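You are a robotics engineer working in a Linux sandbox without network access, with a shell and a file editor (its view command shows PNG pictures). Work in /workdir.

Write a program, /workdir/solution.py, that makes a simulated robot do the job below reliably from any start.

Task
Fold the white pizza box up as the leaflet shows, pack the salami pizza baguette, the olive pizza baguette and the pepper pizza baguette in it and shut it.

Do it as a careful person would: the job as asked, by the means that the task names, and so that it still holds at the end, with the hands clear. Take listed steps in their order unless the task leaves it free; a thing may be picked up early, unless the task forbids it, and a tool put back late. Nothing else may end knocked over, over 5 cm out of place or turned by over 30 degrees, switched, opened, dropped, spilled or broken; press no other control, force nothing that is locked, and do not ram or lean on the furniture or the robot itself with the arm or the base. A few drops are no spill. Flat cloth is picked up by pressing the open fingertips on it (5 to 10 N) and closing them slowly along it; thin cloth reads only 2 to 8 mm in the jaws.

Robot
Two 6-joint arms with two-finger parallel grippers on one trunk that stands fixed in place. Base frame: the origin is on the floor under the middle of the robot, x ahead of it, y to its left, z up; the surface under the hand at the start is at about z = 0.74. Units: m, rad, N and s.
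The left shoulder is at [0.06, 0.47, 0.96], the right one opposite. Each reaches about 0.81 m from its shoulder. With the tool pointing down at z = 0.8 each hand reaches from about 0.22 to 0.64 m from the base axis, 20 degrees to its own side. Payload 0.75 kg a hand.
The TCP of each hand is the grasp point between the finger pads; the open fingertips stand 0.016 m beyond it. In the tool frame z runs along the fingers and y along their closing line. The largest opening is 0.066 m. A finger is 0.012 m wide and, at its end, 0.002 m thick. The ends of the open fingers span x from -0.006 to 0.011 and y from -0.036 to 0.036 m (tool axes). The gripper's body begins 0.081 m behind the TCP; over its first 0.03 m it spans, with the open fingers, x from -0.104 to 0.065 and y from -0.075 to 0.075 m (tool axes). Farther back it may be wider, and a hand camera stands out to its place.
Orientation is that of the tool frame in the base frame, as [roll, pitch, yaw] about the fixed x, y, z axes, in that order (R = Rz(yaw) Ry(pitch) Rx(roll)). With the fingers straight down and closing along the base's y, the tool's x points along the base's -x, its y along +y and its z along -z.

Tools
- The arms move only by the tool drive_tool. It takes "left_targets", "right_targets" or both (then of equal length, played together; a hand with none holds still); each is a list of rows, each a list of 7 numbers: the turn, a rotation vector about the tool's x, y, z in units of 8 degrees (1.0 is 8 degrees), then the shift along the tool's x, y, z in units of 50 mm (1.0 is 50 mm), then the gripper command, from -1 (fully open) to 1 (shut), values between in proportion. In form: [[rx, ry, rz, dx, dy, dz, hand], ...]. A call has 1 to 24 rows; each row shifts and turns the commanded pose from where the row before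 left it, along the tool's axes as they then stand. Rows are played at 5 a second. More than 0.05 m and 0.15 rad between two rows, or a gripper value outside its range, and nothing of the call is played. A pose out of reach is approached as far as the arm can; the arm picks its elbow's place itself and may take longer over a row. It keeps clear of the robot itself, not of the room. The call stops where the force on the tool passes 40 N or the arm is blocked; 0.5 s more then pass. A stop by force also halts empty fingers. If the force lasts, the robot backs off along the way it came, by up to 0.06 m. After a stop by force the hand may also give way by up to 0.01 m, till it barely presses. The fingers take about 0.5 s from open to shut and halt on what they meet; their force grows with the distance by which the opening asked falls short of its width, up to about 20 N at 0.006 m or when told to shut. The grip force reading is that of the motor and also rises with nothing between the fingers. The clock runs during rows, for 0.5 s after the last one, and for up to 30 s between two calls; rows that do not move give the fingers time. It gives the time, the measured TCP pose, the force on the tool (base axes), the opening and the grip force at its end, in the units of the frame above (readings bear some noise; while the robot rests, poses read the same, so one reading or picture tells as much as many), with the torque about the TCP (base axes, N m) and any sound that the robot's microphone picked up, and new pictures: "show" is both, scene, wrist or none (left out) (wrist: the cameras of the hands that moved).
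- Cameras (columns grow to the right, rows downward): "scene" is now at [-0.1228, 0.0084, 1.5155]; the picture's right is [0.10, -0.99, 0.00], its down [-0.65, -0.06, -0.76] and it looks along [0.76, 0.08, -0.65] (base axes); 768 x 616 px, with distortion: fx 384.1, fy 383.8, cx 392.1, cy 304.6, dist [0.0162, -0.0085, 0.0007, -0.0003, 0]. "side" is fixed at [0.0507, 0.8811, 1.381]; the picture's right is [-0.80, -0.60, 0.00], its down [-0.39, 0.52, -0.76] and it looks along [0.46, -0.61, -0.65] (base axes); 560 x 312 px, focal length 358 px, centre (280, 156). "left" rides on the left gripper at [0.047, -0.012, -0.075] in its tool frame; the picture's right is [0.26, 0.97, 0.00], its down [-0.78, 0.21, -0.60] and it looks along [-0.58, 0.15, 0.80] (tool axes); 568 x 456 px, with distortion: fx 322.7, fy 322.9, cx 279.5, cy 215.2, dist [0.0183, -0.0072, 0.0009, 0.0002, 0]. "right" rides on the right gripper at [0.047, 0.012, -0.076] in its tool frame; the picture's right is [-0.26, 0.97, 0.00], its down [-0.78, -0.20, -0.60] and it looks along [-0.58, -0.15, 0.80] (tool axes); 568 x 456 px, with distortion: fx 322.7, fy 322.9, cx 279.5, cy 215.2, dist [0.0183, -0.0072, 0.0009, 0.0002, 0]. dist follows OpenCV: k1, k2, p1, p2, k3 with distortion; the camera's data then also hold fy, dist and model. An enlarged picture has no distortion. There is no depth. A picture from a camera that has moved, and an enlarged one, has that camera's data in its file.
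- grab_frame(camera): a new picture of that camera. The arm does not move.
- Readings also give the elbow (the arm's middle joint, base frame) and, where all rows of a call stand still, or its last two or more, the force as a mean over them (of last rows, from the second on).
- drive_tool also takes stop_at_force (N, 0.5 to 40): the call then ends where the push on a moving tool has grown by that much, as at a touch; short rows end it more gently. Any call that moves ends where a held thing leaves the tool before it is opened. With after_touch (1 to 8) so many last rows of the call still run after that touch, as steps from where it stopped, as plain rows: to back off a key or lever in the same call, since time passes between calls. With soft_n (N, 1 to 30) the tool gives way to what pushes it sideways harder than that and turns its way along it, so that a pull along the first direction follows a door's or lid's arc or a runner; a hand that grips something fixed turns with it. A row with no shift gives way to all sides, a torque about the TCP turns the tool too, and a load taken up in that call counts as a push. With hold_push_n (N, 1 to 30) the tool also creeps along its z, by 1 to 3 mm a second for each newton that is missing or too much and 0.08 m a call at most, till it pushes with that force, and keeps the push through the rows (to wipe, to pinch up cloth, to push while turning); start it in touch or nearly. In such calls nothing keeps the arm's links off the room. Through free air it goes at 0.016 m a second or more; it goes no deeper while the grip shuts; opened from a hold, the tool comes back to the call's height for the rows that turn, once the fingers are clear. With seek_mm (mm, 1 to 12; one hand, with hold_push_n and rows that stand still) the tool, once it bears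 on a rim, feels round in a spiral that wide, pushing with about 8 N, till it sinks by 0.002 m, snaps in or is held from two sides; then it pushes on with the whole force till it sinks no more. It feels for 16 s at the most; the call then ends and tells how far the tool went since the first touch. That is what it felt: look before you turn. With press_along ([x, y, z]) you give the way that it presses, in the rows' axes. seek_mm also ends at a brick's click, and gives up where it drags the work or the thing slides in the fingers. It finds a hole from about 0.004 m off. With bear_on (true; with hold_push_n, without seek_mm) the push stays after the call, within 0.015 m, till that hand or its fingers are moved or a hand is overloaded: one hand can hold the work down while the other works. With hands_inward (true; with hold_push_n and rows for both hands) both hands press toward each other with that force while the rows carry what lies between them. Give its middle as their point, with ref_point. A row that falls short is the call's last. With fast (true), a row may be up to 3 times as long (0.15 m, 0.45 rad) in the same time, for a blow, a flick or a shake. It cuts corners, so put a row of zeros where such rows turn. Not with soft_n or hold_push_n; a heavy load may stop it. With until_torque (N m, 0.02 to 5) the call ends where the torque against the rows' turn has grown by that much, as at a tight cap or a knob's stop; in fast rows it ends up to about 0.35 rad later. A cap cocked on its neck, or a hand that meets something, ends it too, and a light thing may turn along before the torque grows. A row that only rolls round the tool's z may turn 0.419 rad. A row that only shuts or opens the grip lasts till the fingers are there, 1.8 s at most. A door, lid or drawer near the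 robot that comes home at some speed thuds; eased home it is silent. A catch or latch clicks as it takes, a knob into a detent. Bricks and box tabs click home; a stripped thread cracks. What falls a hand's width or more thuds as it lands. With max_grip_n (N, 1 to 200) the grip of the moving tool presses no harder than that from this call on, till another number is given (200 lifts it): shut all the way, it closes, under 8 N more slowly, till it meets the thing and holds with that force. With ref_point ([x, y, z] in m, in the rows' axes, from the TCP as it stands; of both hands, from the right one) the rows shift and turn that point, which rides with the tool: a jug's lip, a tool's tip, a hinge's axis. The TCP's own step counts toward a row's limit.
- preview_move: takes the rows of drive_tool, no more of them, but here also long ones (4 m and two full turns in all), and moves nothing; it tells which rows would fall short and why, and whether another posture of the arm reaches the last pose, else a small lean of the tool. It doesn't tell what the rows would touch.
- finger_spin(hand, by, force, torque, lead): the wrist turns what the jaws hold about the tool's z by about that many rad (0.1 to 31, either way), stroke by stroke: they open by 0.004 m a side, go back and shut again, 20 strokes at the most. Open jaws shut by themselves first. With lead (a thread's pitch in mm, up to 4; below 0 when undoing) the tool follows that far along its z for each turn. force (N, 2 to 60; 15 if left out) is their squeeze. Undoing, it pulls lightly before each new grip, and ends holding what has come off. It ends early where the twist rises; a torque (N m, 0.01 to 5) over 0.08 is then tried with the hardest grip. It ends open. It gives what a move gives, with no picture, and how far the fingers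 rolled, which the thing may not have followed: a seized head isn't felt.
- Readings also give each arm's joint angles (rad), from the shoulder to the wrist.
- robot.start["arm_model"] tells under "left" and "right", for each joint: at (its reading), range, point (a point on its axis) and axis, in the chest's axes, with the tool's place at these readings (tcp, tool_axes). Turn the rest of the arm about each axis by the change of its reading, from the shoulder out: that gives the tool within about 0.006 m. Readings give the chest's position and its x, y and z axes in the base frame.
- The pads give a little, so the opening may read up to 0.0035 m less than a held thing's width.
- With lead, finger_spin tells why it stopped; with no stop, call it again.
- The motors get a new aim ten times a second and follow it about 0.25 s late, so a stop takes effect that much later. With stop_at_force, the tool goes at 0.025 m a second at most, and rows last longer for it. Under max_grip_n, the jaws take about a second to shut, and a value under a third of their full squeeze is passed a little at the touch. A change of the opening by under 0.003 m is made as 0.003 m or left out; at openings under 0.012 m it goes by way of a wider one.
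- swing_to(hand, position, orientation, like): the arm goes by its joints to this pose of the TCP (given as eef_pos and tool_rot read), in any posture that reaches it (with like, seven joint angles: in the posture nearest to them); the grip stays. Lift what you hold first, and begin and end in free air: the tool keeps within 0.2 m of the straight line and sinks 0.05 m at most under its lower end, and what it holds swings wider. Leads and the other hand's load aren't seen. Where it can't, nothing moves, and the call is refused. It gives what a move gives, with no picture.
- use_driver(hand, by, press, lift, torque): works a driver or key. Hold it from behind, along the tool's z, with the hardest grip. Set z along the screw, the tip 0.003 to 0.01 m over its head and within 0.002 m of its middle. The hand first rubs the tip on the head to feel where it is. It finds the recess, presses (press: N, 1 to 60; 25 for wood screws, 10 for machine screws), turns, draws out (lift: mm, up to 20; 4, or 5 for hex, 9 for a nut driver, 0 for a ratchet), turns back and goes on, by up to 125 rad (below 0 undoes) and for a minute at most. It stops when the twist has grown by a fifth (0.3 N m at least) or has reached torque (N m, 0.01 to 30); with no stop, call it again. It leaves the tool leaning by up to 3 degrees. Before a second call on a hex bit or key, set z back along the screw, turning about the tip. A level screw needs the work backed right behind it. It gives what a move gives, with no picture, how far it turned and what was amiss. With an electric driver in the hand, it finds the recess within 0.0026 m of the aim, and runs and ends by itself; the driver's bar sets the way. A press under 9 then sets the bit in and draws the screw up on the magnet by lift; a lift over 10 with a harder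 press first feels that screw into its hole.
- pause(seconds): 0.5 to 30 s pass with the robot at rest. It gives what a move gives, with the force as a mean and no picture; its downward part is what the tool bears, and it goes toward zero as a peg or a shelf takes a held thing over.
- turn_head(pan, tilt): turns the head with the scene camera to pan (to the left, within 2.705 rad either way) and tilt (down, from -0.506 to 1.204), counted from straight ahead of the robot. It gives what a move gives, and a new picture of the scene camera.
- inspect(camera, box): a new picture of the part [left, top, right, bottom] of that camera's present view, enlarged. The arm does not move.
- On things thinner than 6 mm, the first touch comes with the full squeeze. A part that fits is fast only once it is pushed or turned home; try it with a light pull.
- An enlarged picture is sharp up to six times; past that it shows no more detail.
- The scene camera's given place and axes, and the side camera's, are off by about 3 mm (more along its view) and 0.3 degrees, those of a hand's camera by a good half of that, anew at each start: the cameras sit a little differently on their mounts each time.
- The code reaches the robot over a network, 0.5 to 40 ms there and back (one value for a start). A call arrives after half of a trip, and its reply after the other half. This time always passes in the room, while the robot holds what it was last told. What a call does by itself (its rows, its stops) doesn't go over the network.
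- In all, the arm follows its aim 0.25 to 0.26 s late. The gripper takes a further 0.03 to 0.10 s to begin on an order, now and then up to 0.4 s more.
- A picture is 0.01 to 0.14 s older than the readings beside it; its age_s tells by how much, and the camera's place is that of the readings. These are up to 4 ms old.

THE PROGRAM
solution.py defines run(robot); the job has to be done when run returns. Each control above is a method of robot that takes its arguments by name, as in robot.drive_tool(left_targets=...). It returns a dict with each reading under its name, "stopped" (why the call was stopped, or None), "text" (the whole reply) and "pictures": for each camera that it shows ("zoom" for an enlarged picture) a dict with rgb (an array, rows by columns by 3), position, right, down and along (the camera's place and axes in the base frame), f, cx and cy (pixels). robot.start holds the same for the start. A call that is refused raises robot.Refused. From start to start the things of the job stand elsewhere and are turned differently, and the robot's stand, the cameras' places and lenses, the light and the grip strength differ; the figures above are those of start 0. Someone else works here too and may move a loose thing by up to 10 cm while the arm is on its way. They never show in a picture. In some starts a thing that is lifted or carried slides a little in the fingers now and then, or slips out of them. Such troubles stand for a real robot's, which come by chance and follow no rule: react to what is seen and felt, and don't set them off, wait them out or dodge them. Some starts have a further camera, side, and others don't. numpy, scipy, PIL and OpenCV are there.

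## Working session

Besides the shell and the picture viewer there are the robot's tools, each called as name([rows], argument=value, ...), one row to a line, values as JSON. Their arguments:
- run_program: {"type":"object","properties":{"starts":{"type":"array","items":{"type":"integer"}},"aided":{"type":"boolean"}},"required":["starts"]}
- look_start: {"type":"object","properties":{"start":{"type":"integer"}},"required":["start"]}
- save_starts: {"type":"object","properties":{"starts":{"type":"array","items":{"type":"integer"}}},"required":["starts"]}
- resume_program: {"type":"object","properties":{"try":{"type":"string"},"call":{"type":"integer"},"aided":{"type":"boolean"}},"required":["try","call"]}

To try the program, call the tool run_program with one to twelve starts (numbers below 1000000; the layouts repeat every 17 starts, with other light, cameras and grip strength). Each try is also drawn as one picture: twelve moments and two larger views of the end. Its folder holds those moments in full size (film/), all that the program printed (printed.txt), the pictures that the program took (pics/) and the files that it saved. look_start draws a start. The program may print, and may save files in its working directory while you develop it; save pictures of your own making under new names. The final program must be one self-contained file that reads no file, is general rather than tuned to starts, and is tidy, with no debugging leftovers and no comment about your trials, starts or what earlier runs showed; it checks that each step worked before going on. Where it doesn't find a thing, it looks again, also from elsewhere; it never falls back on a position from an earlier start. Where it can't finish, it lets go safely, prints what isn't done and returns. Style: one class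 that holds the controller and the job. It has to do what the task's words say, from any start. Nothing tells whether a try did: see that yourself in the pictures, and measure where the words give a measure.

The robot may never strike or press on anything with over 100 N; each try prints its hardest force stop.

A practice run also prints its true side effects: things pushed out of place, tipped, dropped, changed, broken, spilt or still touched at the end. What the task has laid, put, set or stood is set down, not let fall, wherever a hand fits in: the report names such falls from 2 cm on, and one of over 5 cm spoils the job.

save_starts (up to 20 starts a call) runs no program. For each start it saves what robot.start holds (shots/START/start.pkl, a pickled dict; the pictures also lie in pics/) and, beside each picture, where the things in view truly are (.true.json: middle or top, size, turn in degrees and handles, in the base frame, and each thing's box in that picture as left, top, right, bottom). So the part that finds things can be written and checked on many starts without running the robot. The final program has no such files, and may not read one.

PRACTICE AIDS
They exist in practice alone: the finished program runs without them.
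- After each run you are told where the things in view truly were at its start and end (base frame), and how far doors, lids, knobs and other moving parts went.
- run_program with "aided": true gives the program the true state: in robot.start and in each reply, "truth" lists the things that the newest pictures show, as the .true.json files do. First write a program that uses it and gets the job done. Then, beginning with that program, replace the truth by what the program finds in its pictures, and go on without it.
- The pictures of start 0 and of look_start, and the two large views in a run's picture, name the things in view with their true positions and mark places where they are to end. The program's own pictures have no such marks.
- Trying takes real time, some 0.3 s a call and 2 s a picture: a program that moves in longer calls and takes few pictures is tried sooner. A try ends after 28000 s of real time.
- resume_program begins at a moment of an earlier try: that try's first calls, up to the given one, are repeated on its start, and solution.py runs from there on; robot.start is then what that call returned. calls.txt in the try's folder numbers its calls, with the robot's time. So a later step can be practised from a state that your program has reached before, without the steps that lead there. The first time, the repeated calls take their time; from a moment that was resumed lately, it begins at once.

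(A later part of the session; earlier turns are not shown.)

```bash
cd /workdir; cat src/c_see.py; cat wrap.py; cat exp1.py; cat dev.json
```

```text
    # ---- The box as the filter has it ----

    def box_frame(self, state=None):
        place = (self.state if state is None else state)[BOX]
        return place[:3], rotmat((0, 0, place[3]))

    def angles(self, state=None):
        return dict(zip(HINGE, np.degrees((self.state if state is None else state)[ANGLES])))

    def angle(self, hinge):
        return self.angles()[hinge]

    def to_room(self, point):
        origin, turn = self.box_frame()
        return origin + np.asarray(point) @ turn.T

    def to_box(self, point):
        origin, turn = self.box_frame()
        return (point - origin) @ turn

    def room_frames(self, state):
        """The turns and shifts of all panels, from the flat drawing to the room."""
        origin, turn = self.box_frame(state)
        turns, shifts = map(np.array, zip(*panel_frames(self.angles(state)).values()))
        return turn @ turns, origin + shifts @ turn.T

    def card_points(self, without=()):
        turns, shifts = self.room_frames(self.state)
        points = np.einsum("nij,nj->ni", turns[CARD_PANEL], CARD_POINT) + shifts[CARD_PANEL]
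        return points[~np.isin(CARD_PANEL, [NAMES.index(name) for name in without])]

    def forget(self, indices, doubt):
        self.doubt[indices, :] = self.doubt[:, indices] = 0
        self.doubt[indices, indices] = np.square(doubt)

    def expect(self, angles, felt=False):
        """Note where hinges should stand now. The next look searches for them, unless it was felt."""
        for hinge, angle in angles.items():
            self.state[HINGE[hinge]] = self.resting[NAMES.index(hinge) - 1] = np.radians(angle)
        if not felt:
            self.unseen.update(angles)

    # ---- Seeing ----

    def make_view(self, picture, arm=None):
        """A picture with its white balanced on the card, and what stuff it shows where."""
        rgb = cv2.GaussianBlur(picture["rgb"].astype("f4"), (0, 0), 0.7) + 4
        bright = rgb[rgb[..., 2] >= np.percentile(rgb[..., 2], 94)]
        rgb /= np.median(bright, 0)
        red, green, blue = rgb.transpose(2, 0, 1)
        dark = cv2.morphologyEx((rgb.max(2) < 0.36).astype("u1"), cv2.MORPH_OPEN, disc(4))
        axes = np.array([picture["right"], picture["down"], picture["along"]]).T
        view = SimpleNamespace(
            picture=picture, arm=arm, rgb=rgb, level=np.log(blue), maps={},
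            card=((red < 1.52 * blue) & (blue > 0.3)).astype("f4"),
            wood=((red > 1.5 * blue) & (red < 1.65 * green) & (red > 0.35)).astype("f4"),
            sauce=np.clip(np.log(red / green) / 0.6 - 0.6, 0, 1),
            hidden=cv2.dilate(dark, disc(2)).astype("f4"),
            place=np.array(picture["position"]), axes=Rotation.from_matrix(axes).as_matrix())
        if arm:
            view.q = self.joints(arm)
            point, tool = arm_frames(arm.name, view.q)[:2]
            view.place, view.axes = (view.place - point) @ tool, tool.T @ view.axes
        return view

    def camera(self, view, state):
        """The camera's true place and axes, and the twist of it that each state entry causes."""
        linear, angular = np.zeros((2, len(state), 3))
        if view.arm:
            mine = ARM[view.arm.name]
            q = view.q + state[mine[:6]] + state[JITTER]
            point, tool, joint_axes, origins = arm_frames(view.arm.name, q)
            base, mount = state[mine[6:9]], mine[9:]
            place, axes = point + base + tool @ view.place, tool @ view.axes
            for joints in (mine[:6], JITTER):
                linear[joints], angular[joints] = np.cross(origins + base, joint_axes), joint_axes
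            linear[mine[6:9]], mounts = np.eye(3), [mount]
        else:
            place, axes, mounts = view.place, view.axes, [HEAD, JITTER]
        for mount in mounts:
            place, axes = place + axes @ state[mount[:3]], axes @ rotmat(state[mount[3:]])
            linear[mount[:3]] = angular[mount[3:]] = axes.T
            linear[mount[3:]] = np.cross(place, axes.T)
        return place, axes, np.hstack([linear, angular])

    def visible_edges(self, view, state):
        """The rim points at which white card should end in the picture, and the way across."""
        camera = self.camera(view, state)
        turns, shifts = self.room_frames(state)
        point = np.einsum("nij,nj->ni", turns[RIM_PANEL], RIM_POINT) + shifts[RIM_PANEL]
        out, face = np.einsum("nij,nj->ni", turns[RIM_PANEL], RIM_OUT), turns[RIM_PANEL, :, 2]
        ray = unit(point - camera[0])
        facing, cut_facing = -(face * ray).sum(1), -(out * ray).sum(1)
        face = face * np.sign(facing)[:, None]
        point = point + face * CARD / 2
        beyond = unit(out * np.abs(facing)[:, None] - face * cut_facing[:, None])
        rays = (np.vstack([point, point + 0.006 * beyond]) - camera[0]) @ turns
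        eye = np.einsum("pi,pij->pj", camera[0] - shifts, turns)[:, None]
        share = -eye[..., 2] / (rays[..., 2] + 1e-12)
        met = (panel_at(eye + share[..., None] * rays) == np.arange(len(NAMES))[:, None]) & (share > 0)
        first, behind = np.split(np.where(met, share, 9).min(0), 2)
        depth = (point - camera[0]) @ camera[1][:, 2]
        shown = (depth > 0.03) & ((1 - first) * depth < 0.005) & ((1 - behind) * depth < 0.008)
        shown &= RIM_CUT & (cut_facing > 0.2) | (behind == 9) & (np.abs(facing) > 0.12)
        point, beyond, along = point[shown], beyond[shown], np.cross(out, face)[shown]
        pixel, ahead, past = (project(view.picture, camera, point + 1e-4 * d) for d in (0, along, beyond))
        across = unit(ahead - pixel)[:, ::-1] * (1, -1)
        across *= np.sign((across * (past - pixel)).sum(1))[:, None]
        return SimpleNamespace(point=point, pixel=pixel, across=across, panel=RIM_PANEL[shown],
                               camera=camera, turns=turns, shifts=shifts)

    def evidence(self, view, pixel, across, slack):
        """For each edge point: 1 if the picture has such an edge within the slack, below 0 if not."""
        if slack not in view.maps:
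            dx, dy = (cv2.Sobel(view.level, -1, *order, scale=1 / 8) for order in ((1, 0), (0, 1)))
            size, maps = np.hypot(dx, dy), []
            grid = np.dstack(np.meshgrid(*map(np.arange, size.shape[::-1]))).astype("f4")
            inner = grid + 2.5 * np.dstack([dx, dy]) / (size[..., None] + 1e-9)
            strength = np.clip(size / 0.06 - 0.4, 0, 1) * cv2.remap(view.card, inner, None, 0)
            for way in np.arange(16) * np.pi / 8:
                aligned = -(dx * np.cos(way) + dy * np.sin(way)) > 0.88 * size
                found = cv2.dilate(strength * aligned * (1 - view.hidden), disc(slack))
                found = cv2.GaussianBlur(found, (0, 0), 0.4 * slack)
                maps.append(np.pad(found - 0.45 * (1 - view.hidden), 1))
            view.maps[slack] = np.array(maps)
        maps = view.maps[slack]
        way = np.round(np.arctan2(across[..., 1], across[..., 0]) * 8 / np.pi).astype(int) % 16
        cell = np.clip(pixel + 1.5, 0, (maps.shape[2] - 1, maps.shape[1] - 1)).astype(int)
        return maps[way, cell[..., 1], cell[..., 0]] / 0.55

    def likeliest(self, view, states, slack, costs=0):
        edges = (self.visible_edges(view, state) for state in states)
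        scores = [self.evidence(view, e.pixel, e.across, slack).sum() for e in edges]
        return states[np.argmax(np.array(scores) - costs)]

    def search_place(self, view, state, reach, swing, size):
        """Slide and turn the whole box over a grid and return the state that suits best."""
        edges = self.visible_edges(view, state)
        thin = max(1, int(size / 0.003))
        points, across = edges.point[::thin] - state[BOX[:3]], edges.across[::thin]
        grid = np.r_[-reach, steps(-reach, reach, size)]
        slides = np.array(list(product(grid, grid, [0])))
        slack = max(2, round(0.6 * size * view.picture["f"]))
        best = -np.inf
        for yaw in np.r_[-swing, steps(-swing, swing, 220 * size)]:
            moved = state[BOX[:3]] + slides[:, None] + points @ Rz(yaw).T
            pixels = project(view.picture, edges.camera, moved)
            scores = self.evidence(view, pixels, across @ Rz(-yaw)[:2, :2].T, slack).sum(1)
            if scores.max() > best:
                best, change = scores.max(), np.r_[slides[scores.argmax()], np.radians(yaw)]
        state = state.copy()
        state[BOX] += change
        return state

    def search_angles(self, view, state, expected):
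        """Swing each freshly moved hinge through its range, also with its child held level."""
        if self.unseen.issuperset(FRONT):
            curls = [list(front_angles(*curl).values()) for curl in product(range(30, 91, 6), range(60, 181, 30))]
            states = np.tile(state, (len(curls) + 1, 1))
            states[1:, [HINGE[hinge] for hinge in FRONT]] = np.radians(curls)
            state = self.likeliest(view, states, 3, 3 * np.abs(states - expected)[:, ANGLES].sum(1))
        hinges = [hinge for hinge in HINGE if hinge in self.unseen]
        pairs = [(PANELS[hinge][0], hinge) for hinge in hinges[::-1] if PANELS[hinge][0] in hinges]
        for hinge, child in [(hinge, None) for hinge in hinges] + pairs * 2:
            for first, second in [(hinge, child)] + [(child, None)] * bool(child):
                size = 1.5 if "lid" in carried_by(first) and not second else 4
                options = np.radians(np.arange(-3, 125, size))
                states = np.tile(state, (len(options), 1))
                states[:, HINGE[first]] = options
                if second:
                    states[:, HINGE[second]] += state[HINGE[first]] - options
                away = np.abs(states - expected)[:, ANGLES].sum(1)
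                state = self.likeliest(view, np.vstack([state, states]), 3,
                                       np.r_[np.abs(state - expected)[ANGLES].sum(), away] * 3)
        return state

    def refine(self, view, state, prior, radii):
        """Pull the edges onto the picture's. Returns the state, its doubt and the share that fits."""
        sure = np.linalg.inv(self.doubt)
        for radius in radii:
            edges = self.visible_edges(view, state)
            offsets = np.arange(-radius - 3, radius + 3.1, 0.5)
            pixels = edges.pixel[:, None] + edges.across[:, None] * offsets[:, None]
            level, free = sample(view.level, pixels), sample(view.hidden, pixels, 1) < 0.5
            drop = (level[:, 4:-8] - level[:, 8:-4]) * (sample(view.card, pixels[:, :-12]) > 0.5)
            drop *= free[:, :-12] & free[:, 12:]
            peak = (np.minimum(drop, 0.2 + 0.2 * drop) * (1 - 0.4 * (offsets[6:-6] / radius)**2)).argmax(1)
            light = np.exp(level)
            fall = np.maximum(light[:, :-1] - light[:, 1:], 0)**2
            fall *= np.abs(offsets[1:] - 0.25 - offsets[6 + peak, None]) < 2.5
            miss = fall @ (offsets[1:] - 0.25) / (fall.sum(1) + 1e-12)
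            found = drop[np.arange(len(peak)), peak] > 0.09
            weight = found / (1 + (miss / max(0.8, radius / 3))**2)**2
            jacobian = self.edge_jacobian(view, state, edges, edges.pixel, edges.across)
            total = sure + jacobian.T @ (jacobian * weight[:, None])
            state = state + np.linalg.solve(total, jacobian.T @ (weight * miss) - sure @ (state - prior))
        fits = (found & (np.abs(miss) < 1.5))[free.all(1)]
        return state, np.linalg.inv(total), fits.sum() / max(len(fits), 40)

    def edge_jacobian(self, view, state, edges, pixel, across):
        """How many pixels each edge point moves across its edge with each entry of the state."""
        place, axes, camera_twists = edges.camera
        seen = (edges.point - place) @ axes
        slope = np.c_[across, -(across * seen[:, :2]).sum(1) / seen[:, 2]]
        slope = slope @ axes.T * view.picture["f"] / seen[:, 2:]
        lever = np.c_[slope, np.cross(edges.point, slope)]
        jacobian = -lever @ camera_twists.T
        jacobian[:, BOX[:3]] = slope
        jacobian[:, BOX[3]] = np.cross(edges.point - state[BOX[:3]], slope)[:, 2]
        for number, (_, pivot, axis, _) in list(enumerate(PANELS.values()))[1:]:
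            axis = edges.turns[number] @ vec(*axis, 0)
            pivot = edges.turns[number] @ vec(*pivot, 0) + edges.shifts[number]
            moved = lever @ np.r_[np.cross(pivot, axis), axis]
            jacobian[:, ANGLES[number - 1]] = moved * CARRIES[edges.panel, number - 1]
        return jacobian

    def fit_box(self, view, reach, least):
        """Find the box and its hinges in a view of the scene camera. Returns whether it fits."""
        self.state[JITTER] = 0
        self.forget(JITTER, [0.0003] * 3 + [0.0002] * 3)
        self.forget(BOX[[0, 1, 3]], (0.02, 0.02, 0.1))
        loose = {name for hinge in self.unseen for name in carried_by(hinge)}
        loose = np.array([hinge in loose for hinge in HINGE])
        self.forget(ANGLES, np.where(loose, 0.2, 0.05))
        state = self.state.copy()
        state[ANGLES] = np.where(loose, state[ANGLES], self.resting)
        if reach > 0.03:
            state = self.search_place(view, state, reach, 36, max(0.008, reach / 24))
        state = self.search_place(view, state, 0.021, 6, 0.003)
        starts = [state] + [self.search_angles(view, state, self.state)] * bool(self.unseen)
        fits = [self.refine(view, start, start, (9, 6, 4, 3, 2, 2)) for start in starts]
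        state, doubt, share = fits[-1] if fits[-1][2] > fits[0][2] + 0.015 else fits[0]
        least *= 0.7 if self.lid_slope() > 150 else 1
        if share > least:
            self.state, self.doubt, self.unseen = state, doubt, set()
            self.resting = np.where(loose | (doubt[ANGLES, ANGLES] < 0.02**2), state[ANGLES], self.resting)
        return share > least

    def fit_hand(self, view):
        """Learn an arm's errors from how its camera sees the box. Returns whether it fits."""
        self.state[JITTER] = 0
        self.forget(JITTER, np.radians([0.06, 0.08, 0.08, 0.25, 0.25, 0.25]))
        spread = np.linalg.cholesky(self.doubt + 1e-14 * np.eye(len(self.state)))
        state = self.state
        for count, scale, slack in ((300, 1, 14), (100, 0.4, 8)):
            guesses = state + scale * self.random.standard_normal((count, len(state))) @ spread.T
            state = self.likeliest(view, np.vstack([state, guesses]), slack)
        state, doubt, share = self.refine(view, state, self.state, (18, 12, 8, 5, 3, 2, 2))
        if share > 0.7:
            self.state, self.doubt = state, doubt
        return share > 0.7

    def zoom_on(self, points, margin):
        """An enlarged view from the scene camera that holds these points of the room."""
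        scene = self.scene
        camera = np.array(scene["position"]), np.array([scene["right"], scene["down"], scene["along"]]).T
        corners = margin * np.array(list(product((-1, 1), (-1, 1), [0])))
        pixels = project(scene, camera, (points[:, None] + corners).reshape(-1, 3))
< truncated lines 259-296 >
...(1)
        rise[xs > self.state[BOX[0]] - 0.05] = 0
        peaks = (rise > 0.5 * rise.max()) & (rise >= np.roll(rise, 1)) & (rise >= np.roll(rise, -1))
        self.edge = xs[peaks][-1]
        taken = ~(wood | blank) & (xs[:, None] > self.edge + 0.012) & (xs[:, None] < self.edge + 0.28)
        blocked, middle = taken.sum(0) > 8, self.to_room((0, 0.1, 0))[1]
        self.free = (max(ys[blocked & (ys < middle)], default=ys[0]),
                     min(ys[blocked & (ys > middle)], default=ys[-1]))

    def outlines(self, view, image, shape, middle, reach, yaws, height, cell=0.002):
        """Where the image is bright just inside a shape and dark outside: (score, point, yaw), best first."""
        grid = np.arange(-reach - shape[0], reach + shape[0], cell)
        top = self.from_above(view, image, middle[0] + grid, middle[1] + grid, height)
        span = np.arange(-round(1.3 * shape[0] / cell), round(1.3 * shape[0] / cell) + 1) * cell
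        local, scores = np.stack(np.meshgrid(span, span, indexing="ij"), -1), []
        for yaw in yaws:
            distance = outside(local @ Rz(yaw)[:2, :2], shape)
            inner, outer = (np.exp(-((distance - at) / 0.003)**2) for at in (-0.003, 0.005))
            scores.append(cv2.filter2D(top, -1, (inner / inner.sum() - outer / outer.sum()).astype("f4")))
        best, near = np.max(scores, 0), np.abs(grid) <= reach
        peaks = np.argwhere((best >= cv2.dilate(best, disc(0.03 / cell))) & near & near[:, None])
        found = [(best[i, j], vec(middle[0] + grid[i], middle[1] + grid[j], self.state[BOX[2]]),
                  yaws[np.argmax([score[i, j] for score in scores])]) for i, j in peaks]
        return sorted(found, key=lambda match: -match[0])

    def find_food(self):
        """The baguettes by kind as (point, yaw), and the tray under or beside them."""
        middle = vec(0.5, (self.free[0] + self.state[BOX[1]]) / 2 - 0.04, self.state[BOX[2]])
        view, food = self.zoom_on(middle + np.outer((-1, 1), (0, 0.12, 0)), 0.24), {}
        matches = self.outlines(view, view.sauce, SAUCE, middle, 0.32, np.arange(0, 180, 4), SAUCE_HEIGHT)
        for score, point, yaw in matches:
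            spots = np.array(list(product(np.arange(-0.055, 0.055, 0.001), np.arange(-0.012, 0.012, 0.001),
                                          [SAUCE_HEIGHT])))
            pixels = project(view.picture, self.camera(view, self.state), point + spots @ Rz(yaw).T)
            red, green, blue = (sample(view.rgb[..., k], pixels) for k in range(3))
            cheese = np.mean((green > 1.3 * blue) & (red < 1.4 * green))
            toppings = {"salami": np.mean(red > 2 * green) / 0.4,
                        "olive": np.mean(red < 0.35 * np.percentile(red, 80)) / 0.08,
                        "pepper": np.mean((green > red) & (green > 1.3 * blue)) / 0.06}
            if score > 0.2 and cheese > 0.1:
                food.setdefault(max(toppings, key=toppings.get), (point, yaw))
        around = self.tray[0] if self.tray else vec(0.5, self.free[0] - 0.1)
        score, *tray = self.outlines(view, 1 - view.wood, TRAY, around, 0.14, np.arange(-40, 41, 2), 0.01)[0]
        self.tray = tray if score > 0.3 else None
        if self.tray:
            self.free = tray[0][1] + np.abs(Rz(tray[1])[1, :2]) @ TRAY[:2], self.free[1]
        return food

"""dev wrapper round job.py: logs against the truth, checkpoints for resume_program"""
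import json,glob,pickle,traceback,time,os
from job import *
import job,boxm
np.set_printoptions(precision=1,suppress=True,linewidth=190)
CFG=json.load(open('/workdir/dev.json'))
TN=lambda h:'white pizza box '+h.replace('near wing','left lid wing').replace('far wing','right lid wing').replace('near','left').replace('far','right').replace('flap','lid flap')
SH=dict(zip(HINGE,'NS FS NB FB NF FF FW WT IW BW LID NW FWi FL'.split()))
TRACE='''drag survey drag_blank raise_side roll_wall tip_blank crease_wall lower_lid take restore_blank fold_back_ear fold_front_ear fold_ears raise_front lock_front hold_box release_box raise_lid
fold_wing fold_flap arrange drag_tray grasp_baguette pack shut_lid push_lid back_off approach pinch carry crease let_go press_down park regain find_box'''.split()
def short(a):
    if isinstance(a,SimpleNamespace): return getattr(a,'name','view')
    if isinstance(a,(str,int)): return str(a)
    if isinstance(a,float): return '%.3g'%a
    if isinstance(a,tuple) and len(a)==3 and isinstance(a[0],np.ndarray): return str((a[0]*1000).round())
    if isinstance(a,(tuple,np.ndarray)) and len(a) in(2,3) and np.isscalar(a[0]): return str((np.array(a)*1000).round())
    return ''
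class Dev(BoxPacker):
    def __init__(s,robot):
        s.f=open('log.txt','w');s.n=0;s.T={};s.depth=0;s.rec=[];s.first=0;s.adepth=0
        super().__init__(robot);s.see(robot.start) if 0 else s.note(robot.start)
    def log(s,*a): print('%4d %5.0f'%(s.n,s.reading['time_s']),' '*s.depth,*a,file=s.f,flush=True)
    def note(s,r):
        if r.get('truth'):
            s.now={t['name']:t for t in r['truth']};s.T.update(s.now)
    def call(s,control,**k):
        s.n+=1
        try: r=super().call(control,**k)
        except RuntimeError: s.n-=CFG.get('refused_uncounted',0);raise
        s.note(r)
        extra=[l for l in r['text'].split('\n') if l and not l.startswith(('left_','right_','time_s','chest','head pan','left joints','right joints','stops so'))]
        if control in('drive_tool','swing_to') and (extra or r.get('stopped')): s.log('  text:',r.get('stopped'),str(extra)[:300])
        return r
    def play(s,arms,courses,*a,**k):
        try: return super().play(arms,courses,*a,**k)
        finally:
            for arm in arms:
                p,R,_=s.hand(arm,s.joints(arm));P,Q,w=s.hand(arm)
                s.rec.append(dict(kind='lag',n=s.n,arm=arm.name,aim=arm.aim.copy(),sent=arm.sent.copy(),way=arm.way.copy(),q=s.joints(arm),by=[f.name for f in traceback.extract_stack()][-8:-1],adrift=arm.adrift,z=p[2]))
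                s.log('  .',arm.name[0],'%d'%len(courses[0]),'at',(p*1000).round(1),'off',((p-P)*1000).round(1),'%.1f°'%np.degrees(np.linalg.norm(rotvec(R.T@Q))),'w %.1f/%.0f'%(s.width(arm)*1000,w*1000),'F',np.array(s.read(arm,'contact_force')).round(),' '.join(x for x in k if x!='may_stop'))
            if CFG.get('film') and any(f.name in CFG['film'] for f in traceback.extract_stack()) and traceback.extract_stack()[-2].name!='travel':
                s.call('inspect',camera='scene',box=s.dbox());s.log('   film',s.truth_line())
    def dbox(s):
        sc=s.scene;cam=np.array(sc['position']),np.array([sc['right'],sc['down'],sc['along']]).T
        px=project(sc,cam,s.card_points());return np.clip([px.min(0)-25,px.max(0)+25],0,(768,616)).astype(int).ravel().tolist()
    def true_state(s):
        if 'white pizza box' not in getattr(s,'now',{}): return None
        c,B=boxm.true_box(s.now);return np.r_[c,np.radians(heading(B[:,0]))],{h:s.now[TN(h)]['now'] for h in HINGE if TN(h) in s.now}
    def truth_line(s):
        t=s.true_state()
        if not t: return ''
        return 'true box %s %.1f '%((t[0][:2]*1000).round(),np.degrees(t[0][3]))+' '.join('%s%.*f'%(SH[h],int(SH[h] in('FW','WT','IW')),a) for h,a in t[1].items() if abs(a)>2)
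    def refine(s,*a):
        r=super().refine(*a);s.share=r[2];return r
    def keep(s,kind,view,*args):
        s.rec.append(dict(kind=kind,n=s.n,thumb=view.picture['rgb'][::40,::40].copy(),pic={k:v for k,v in view.picture.items() if k!='rgb'},arm=view.arm and view.arm.name,reading={k:v for k,v in s.reading.items() if k not in('pictures','truth')},state=s.state.copy(),doubt=s.doubt.copy(),unseen=set(s.unseen),resting=s.resting.copy(),args=args,truth=s.true_state(),things=getattr(s,'now',None),aims=[(a.aim.copy(),a.opening) for a in s.arms]))
    def fit_box(s,view,*a):
        if s.T:
            for h in sorted(s.unseen) if len(s.unseen)<9 else []:
                if TN(h) not in s.now:
                    now=s.now;sc=s.scene;cam=np.array(sc['position']),np.array([sc['right'],sc['down'],sc['along']]).T
                    px=project(sc,cam,s.card_points()[CARD_PANEL==NAMES.index(h)].mean(0));s.call('inspect',camera='scene',box=np.clip([px-28,px+28],0,(768,616)).astype(int).ravel().tolist());s.now={**now,**s.now}
        s.keep('box',view,*a);t0=time.process_time();before=s.state[BOX].copy();ok=super().fit_box(view,*a);t=s.true_state();A=s.angles();bad=False
        line='LOOK %s %.2f (%.1fs) box %s %.1f'%('ok' if ok else 'FAIL',s.share,time.process_time()-t0,(s.state[BOX[:2]]*1000).round(),np.degrees(s.state[BOX[3]]))
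        if t:
            e=s.state[BOX]-t[0];line+=' err %s %.1f |'%((e[:2]*1000).round(1),np.degrees(e[3]))
            line+=' '.join('%s %.0f/%s%s'%(SH[h],A[h],'%.0f'%t[1][h] if h in t[1] else '?','!!' if abs(A[h]-t[1].get(h,A[h]))>7 else '') for h in HINGE if abs(A[h])>3 or abs(t[1].get(h,0))>3)
            if CFG.get('oracle') and (ok or a[0]>0.03):
                for h,v in t[1].items():
                    if abs(A[h]-v)>7: s.state[HINGE[h]]=s.resting[HINGE[h]-ANGLES[0]]=np.radians(v)
                if np.hypot(*e[:2])>0.006 or abs(e[3])>0.03: s.state[BOX]=t[0];line+=' BOX!!'
                ok=True
        else: line+=' |'+' '.join('%s %.0f'%(SH[h],A[h]) for h in HINGE if abs(A[h])>3)
        s.log(line,'unseen %s'%[SH[h] for h in s.unseen] if s.unseen else '');return ok
    def fit_hand(s,view):
        s.keep('hand',view);t0=time.process_time();q=s.joints(view.arm);p=s.hand(view.arm,q)[0];ok=super().fit_hand(view)
        s.log('HAND %s %s %.2f (%.1fs) tip moved %s'%(view.arm.name,'ok' if ok else 'FAIL',s.share,time.process_time()-t0,((s.hand(view.arm,q)[0]-p)*1000).round(1)),'joints',np.degrees(s.state[ARM[view.arm.name][:6]]).round(1),'base',(s.state[ARM[view.arm.name][6:9]]*1000).round(1));return ok
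    def make_view(s,*a): s.view=super().make_view(*a);return s.view
    def measure_table(s,view): s.keep('table',view);super().measure_table(view);s.log('TABLE edge %.3f free %s'%(s.edge,np.round(s.free,3).tolist()))
    def find_food(s):
        food=super().find_food();s.keep('food',s.view,s.free,s.tray);out=[]
        for k,v in [*food.items(),('tray',s.tray)]:
            t=getattr(s,'now',{}).get('baking tray' if k=='tray' else k+' pizza baguette')
            if v: out.append('%s %s %.0f'%(k,(v[0][:2]*1000).round(),v[1])+(' err %s %.0f'%(((v[0][:2]-t['centre'][:2])*1000).round(),(v[1]-t['yaw']+45)%90-45) if t else ''))
        s.log('FOOD',' | '.join(out));return food
    def sight_baguette(s,view,p,y,*a):
        s.keep('sight',view,p,y);r=super().sight_baguette(view,p,y,*a);s.log('SIGHT moved',((r[0]-p)*1000).round(1),r[1]-y);return r
    def attempt(s,aim,done,step):
        names=[p[0] for p in s.plan()];top=s.adepth==0;k=names.index(aim) if top else -1
        if top and k<s.first: return
        if top and k>CFG.get('until',99): raise SystemExit
        if top and k>s.first: s.checkpoint(k)
        s.adepth+=1;s.log('==' if top else '--',k,aim)
        def logged():
            try: step()
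            except RuntimeError as e: s.log('MISS',e,'<',' < '.join(f.name for f in traceback.extract_tb(e.__traceback__)[::-1] if f.name not in('traced','logged','<lambda>')));raise
        try: super().attempt(aim,done,logged)
        finally: s.adepth-=1
    def back_off(s):
        s.misses=getattr(s,'misses',0)+1
        if s.misses>CFG.get('misses',99):
            s.call('inspect',camera='scene',box=s.dbox());s.log('   film',s.truth_line());raise SystemExit
        super().back_off()
    def checkpoint(s,k):
        s.call('pause',seconds=0.5);r=s.reading
        d={n:v for n,v in s.__dict__.items() if n not in('robot','f','reading','rec','view','misses')};d['first']=k
        pickle.dump(d,open('ck_%.1f_%.4f_%.4f.pkl'%(r['time_s'],r['left_eef_pos'][0],r['right_eef_pos'][1]),'wb'));s.log('CHECKPOINT',k,'call',s.n)
    def raise_front(s):
        if s.__dict__.pop('raised',0): return
        super().raise_front();s.raised=1;s.checkpoint(5);del s.raised
    def resume(s):
        r=s.reading;key=lambda f:(lambda t,a,b:abs(t-r['time_s'])/3+abs(a-r['left_eef_pos'][0])*300+abs(b-r['right_eef_pos'][1])*300)(*map(float,f.split('ck_')[1][:-4].split('_')))
        f=min(glob.glob('/workdir/runs/*/ck_*.pkl'),key=key);s.__dict__.update(pickle.load(open(f,'rb')));s.log('resume',f,key(f))
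def tracer(name):
    def traced(s,*a,**k):
        s.log(name,*[x for x in map(short,a) if x]);s.depth+=1
        try: return getattr(base,name)(s,*a,**k)
        finally: s.depth-=1
    return traced
base=Dev
Dev=type('Dev',(base,),{n:tracer(n) for n in TRACE if hasattr(base,n) and n not in('regain','park')})
if CFG.get('exp'): exec(open('/workdir/'+CFG['exp']).read())
def run(robot):
    if robot.start['time_s']>0.5: robot.start.setdefault('pictures',{}).setdefault('scene',None)
    s=Dev(robot)
    try:
        if robot.start['time_s']>0.5: s.resume()
        s.run()
    except SystemExit: print('dev stop at call',s.n)
    except Exception: s.log(traceback.format_exc());print('CRASH',traceback.format_exc()[-300:])
    pickle.dump(s.rec,open('rec.pkl','wb'))
def tuck_front(self):
    (left, right), x = self.arms, 0.045
    pitch = next((pitch for pitch in range(0, 30, 3)
                  if self.reaches(left, vec(x, -0.108, 0.01), Rx(3) @ Ry(-pitch) @ DOWN)), 30)
    def pose(fold, lift=0.0, gap=0.004):
        point = self.on_panel("inner wall", vec(x, -0.2036, -0.0025), front_angles(90, fold))[0]
        return by_finger(1, point + (0, 0, lift), Rx(-3) @ Ry(-pitch) @ DOWN, point[1] + 0.108 + gap)
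    self.approach(left, pose(105, 0.025, 0.011), pose(105, 0.06, 0.011))
    self.follow(left, [pose(105, 0, 0.011)] + [pose(fold) for fold in (110, 114, 118)], stride=0.008)
    slant = self.hand(right)[1]
    self.follow(right, [(vec(-0.085, -0.125, 0.085), slant, 0.006)])
    self.heard = ""
    self.follow(left, [pose(fold, -0.003) for fold in steps(118, 136, 5)], may_stop=True)
    self.wait(20)
    CFG['film']=['tuck_front']
    self.follow(left, [pose(fold, -0.004, 0.002) for fold in (*steps(136, 160, 5), 160, 160)], may_stop=True)
    self.wait(20)
    for f in (165,170,174,177,180):
        self.follow(left, [(*pose(f, 0, 0)[:2], max(pose(f,0,0)[2]-0.002,0.008))]*2, may_stop=True)
    self.follow(left, [(*pose(180, 0, 0)[:2], 0.0)]*3, may_stop=True)
    self.follow(left, [(*pose(180, lift, 0)[:2], 0.0) for lift in (0.002, 0.004, 0.006, 0.008, 0.008)], may_stop=True)
    for roll,z in ((-10,13),(3,13),(-10,13),(3,13),(-16,13),(3,13),(-3,3),(-10,3),(0,13)):
        tool = Rx(roll) @ Ry(-pitch) @ DOWN
        point = by_finger(-1, vec(x, -0.108, z/1000), tool, self.width(left))[0]
        self.follow(left, [(point, tool, 0.0)] * 3, stride=0.002, may_stop=True)
        if roll > 0 and self.heard.count("click") >= 2:
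            break
    for w in (0.012,0.016,0.022,0.03): self.set_jaws(left,[w]*4,may_stop=True)
    raise SystemExit
Dev.tuck_front=tuck_front
{"until":5,"oracle":false,"misses":0,"film":[],"exp":"exp1.py"}
```

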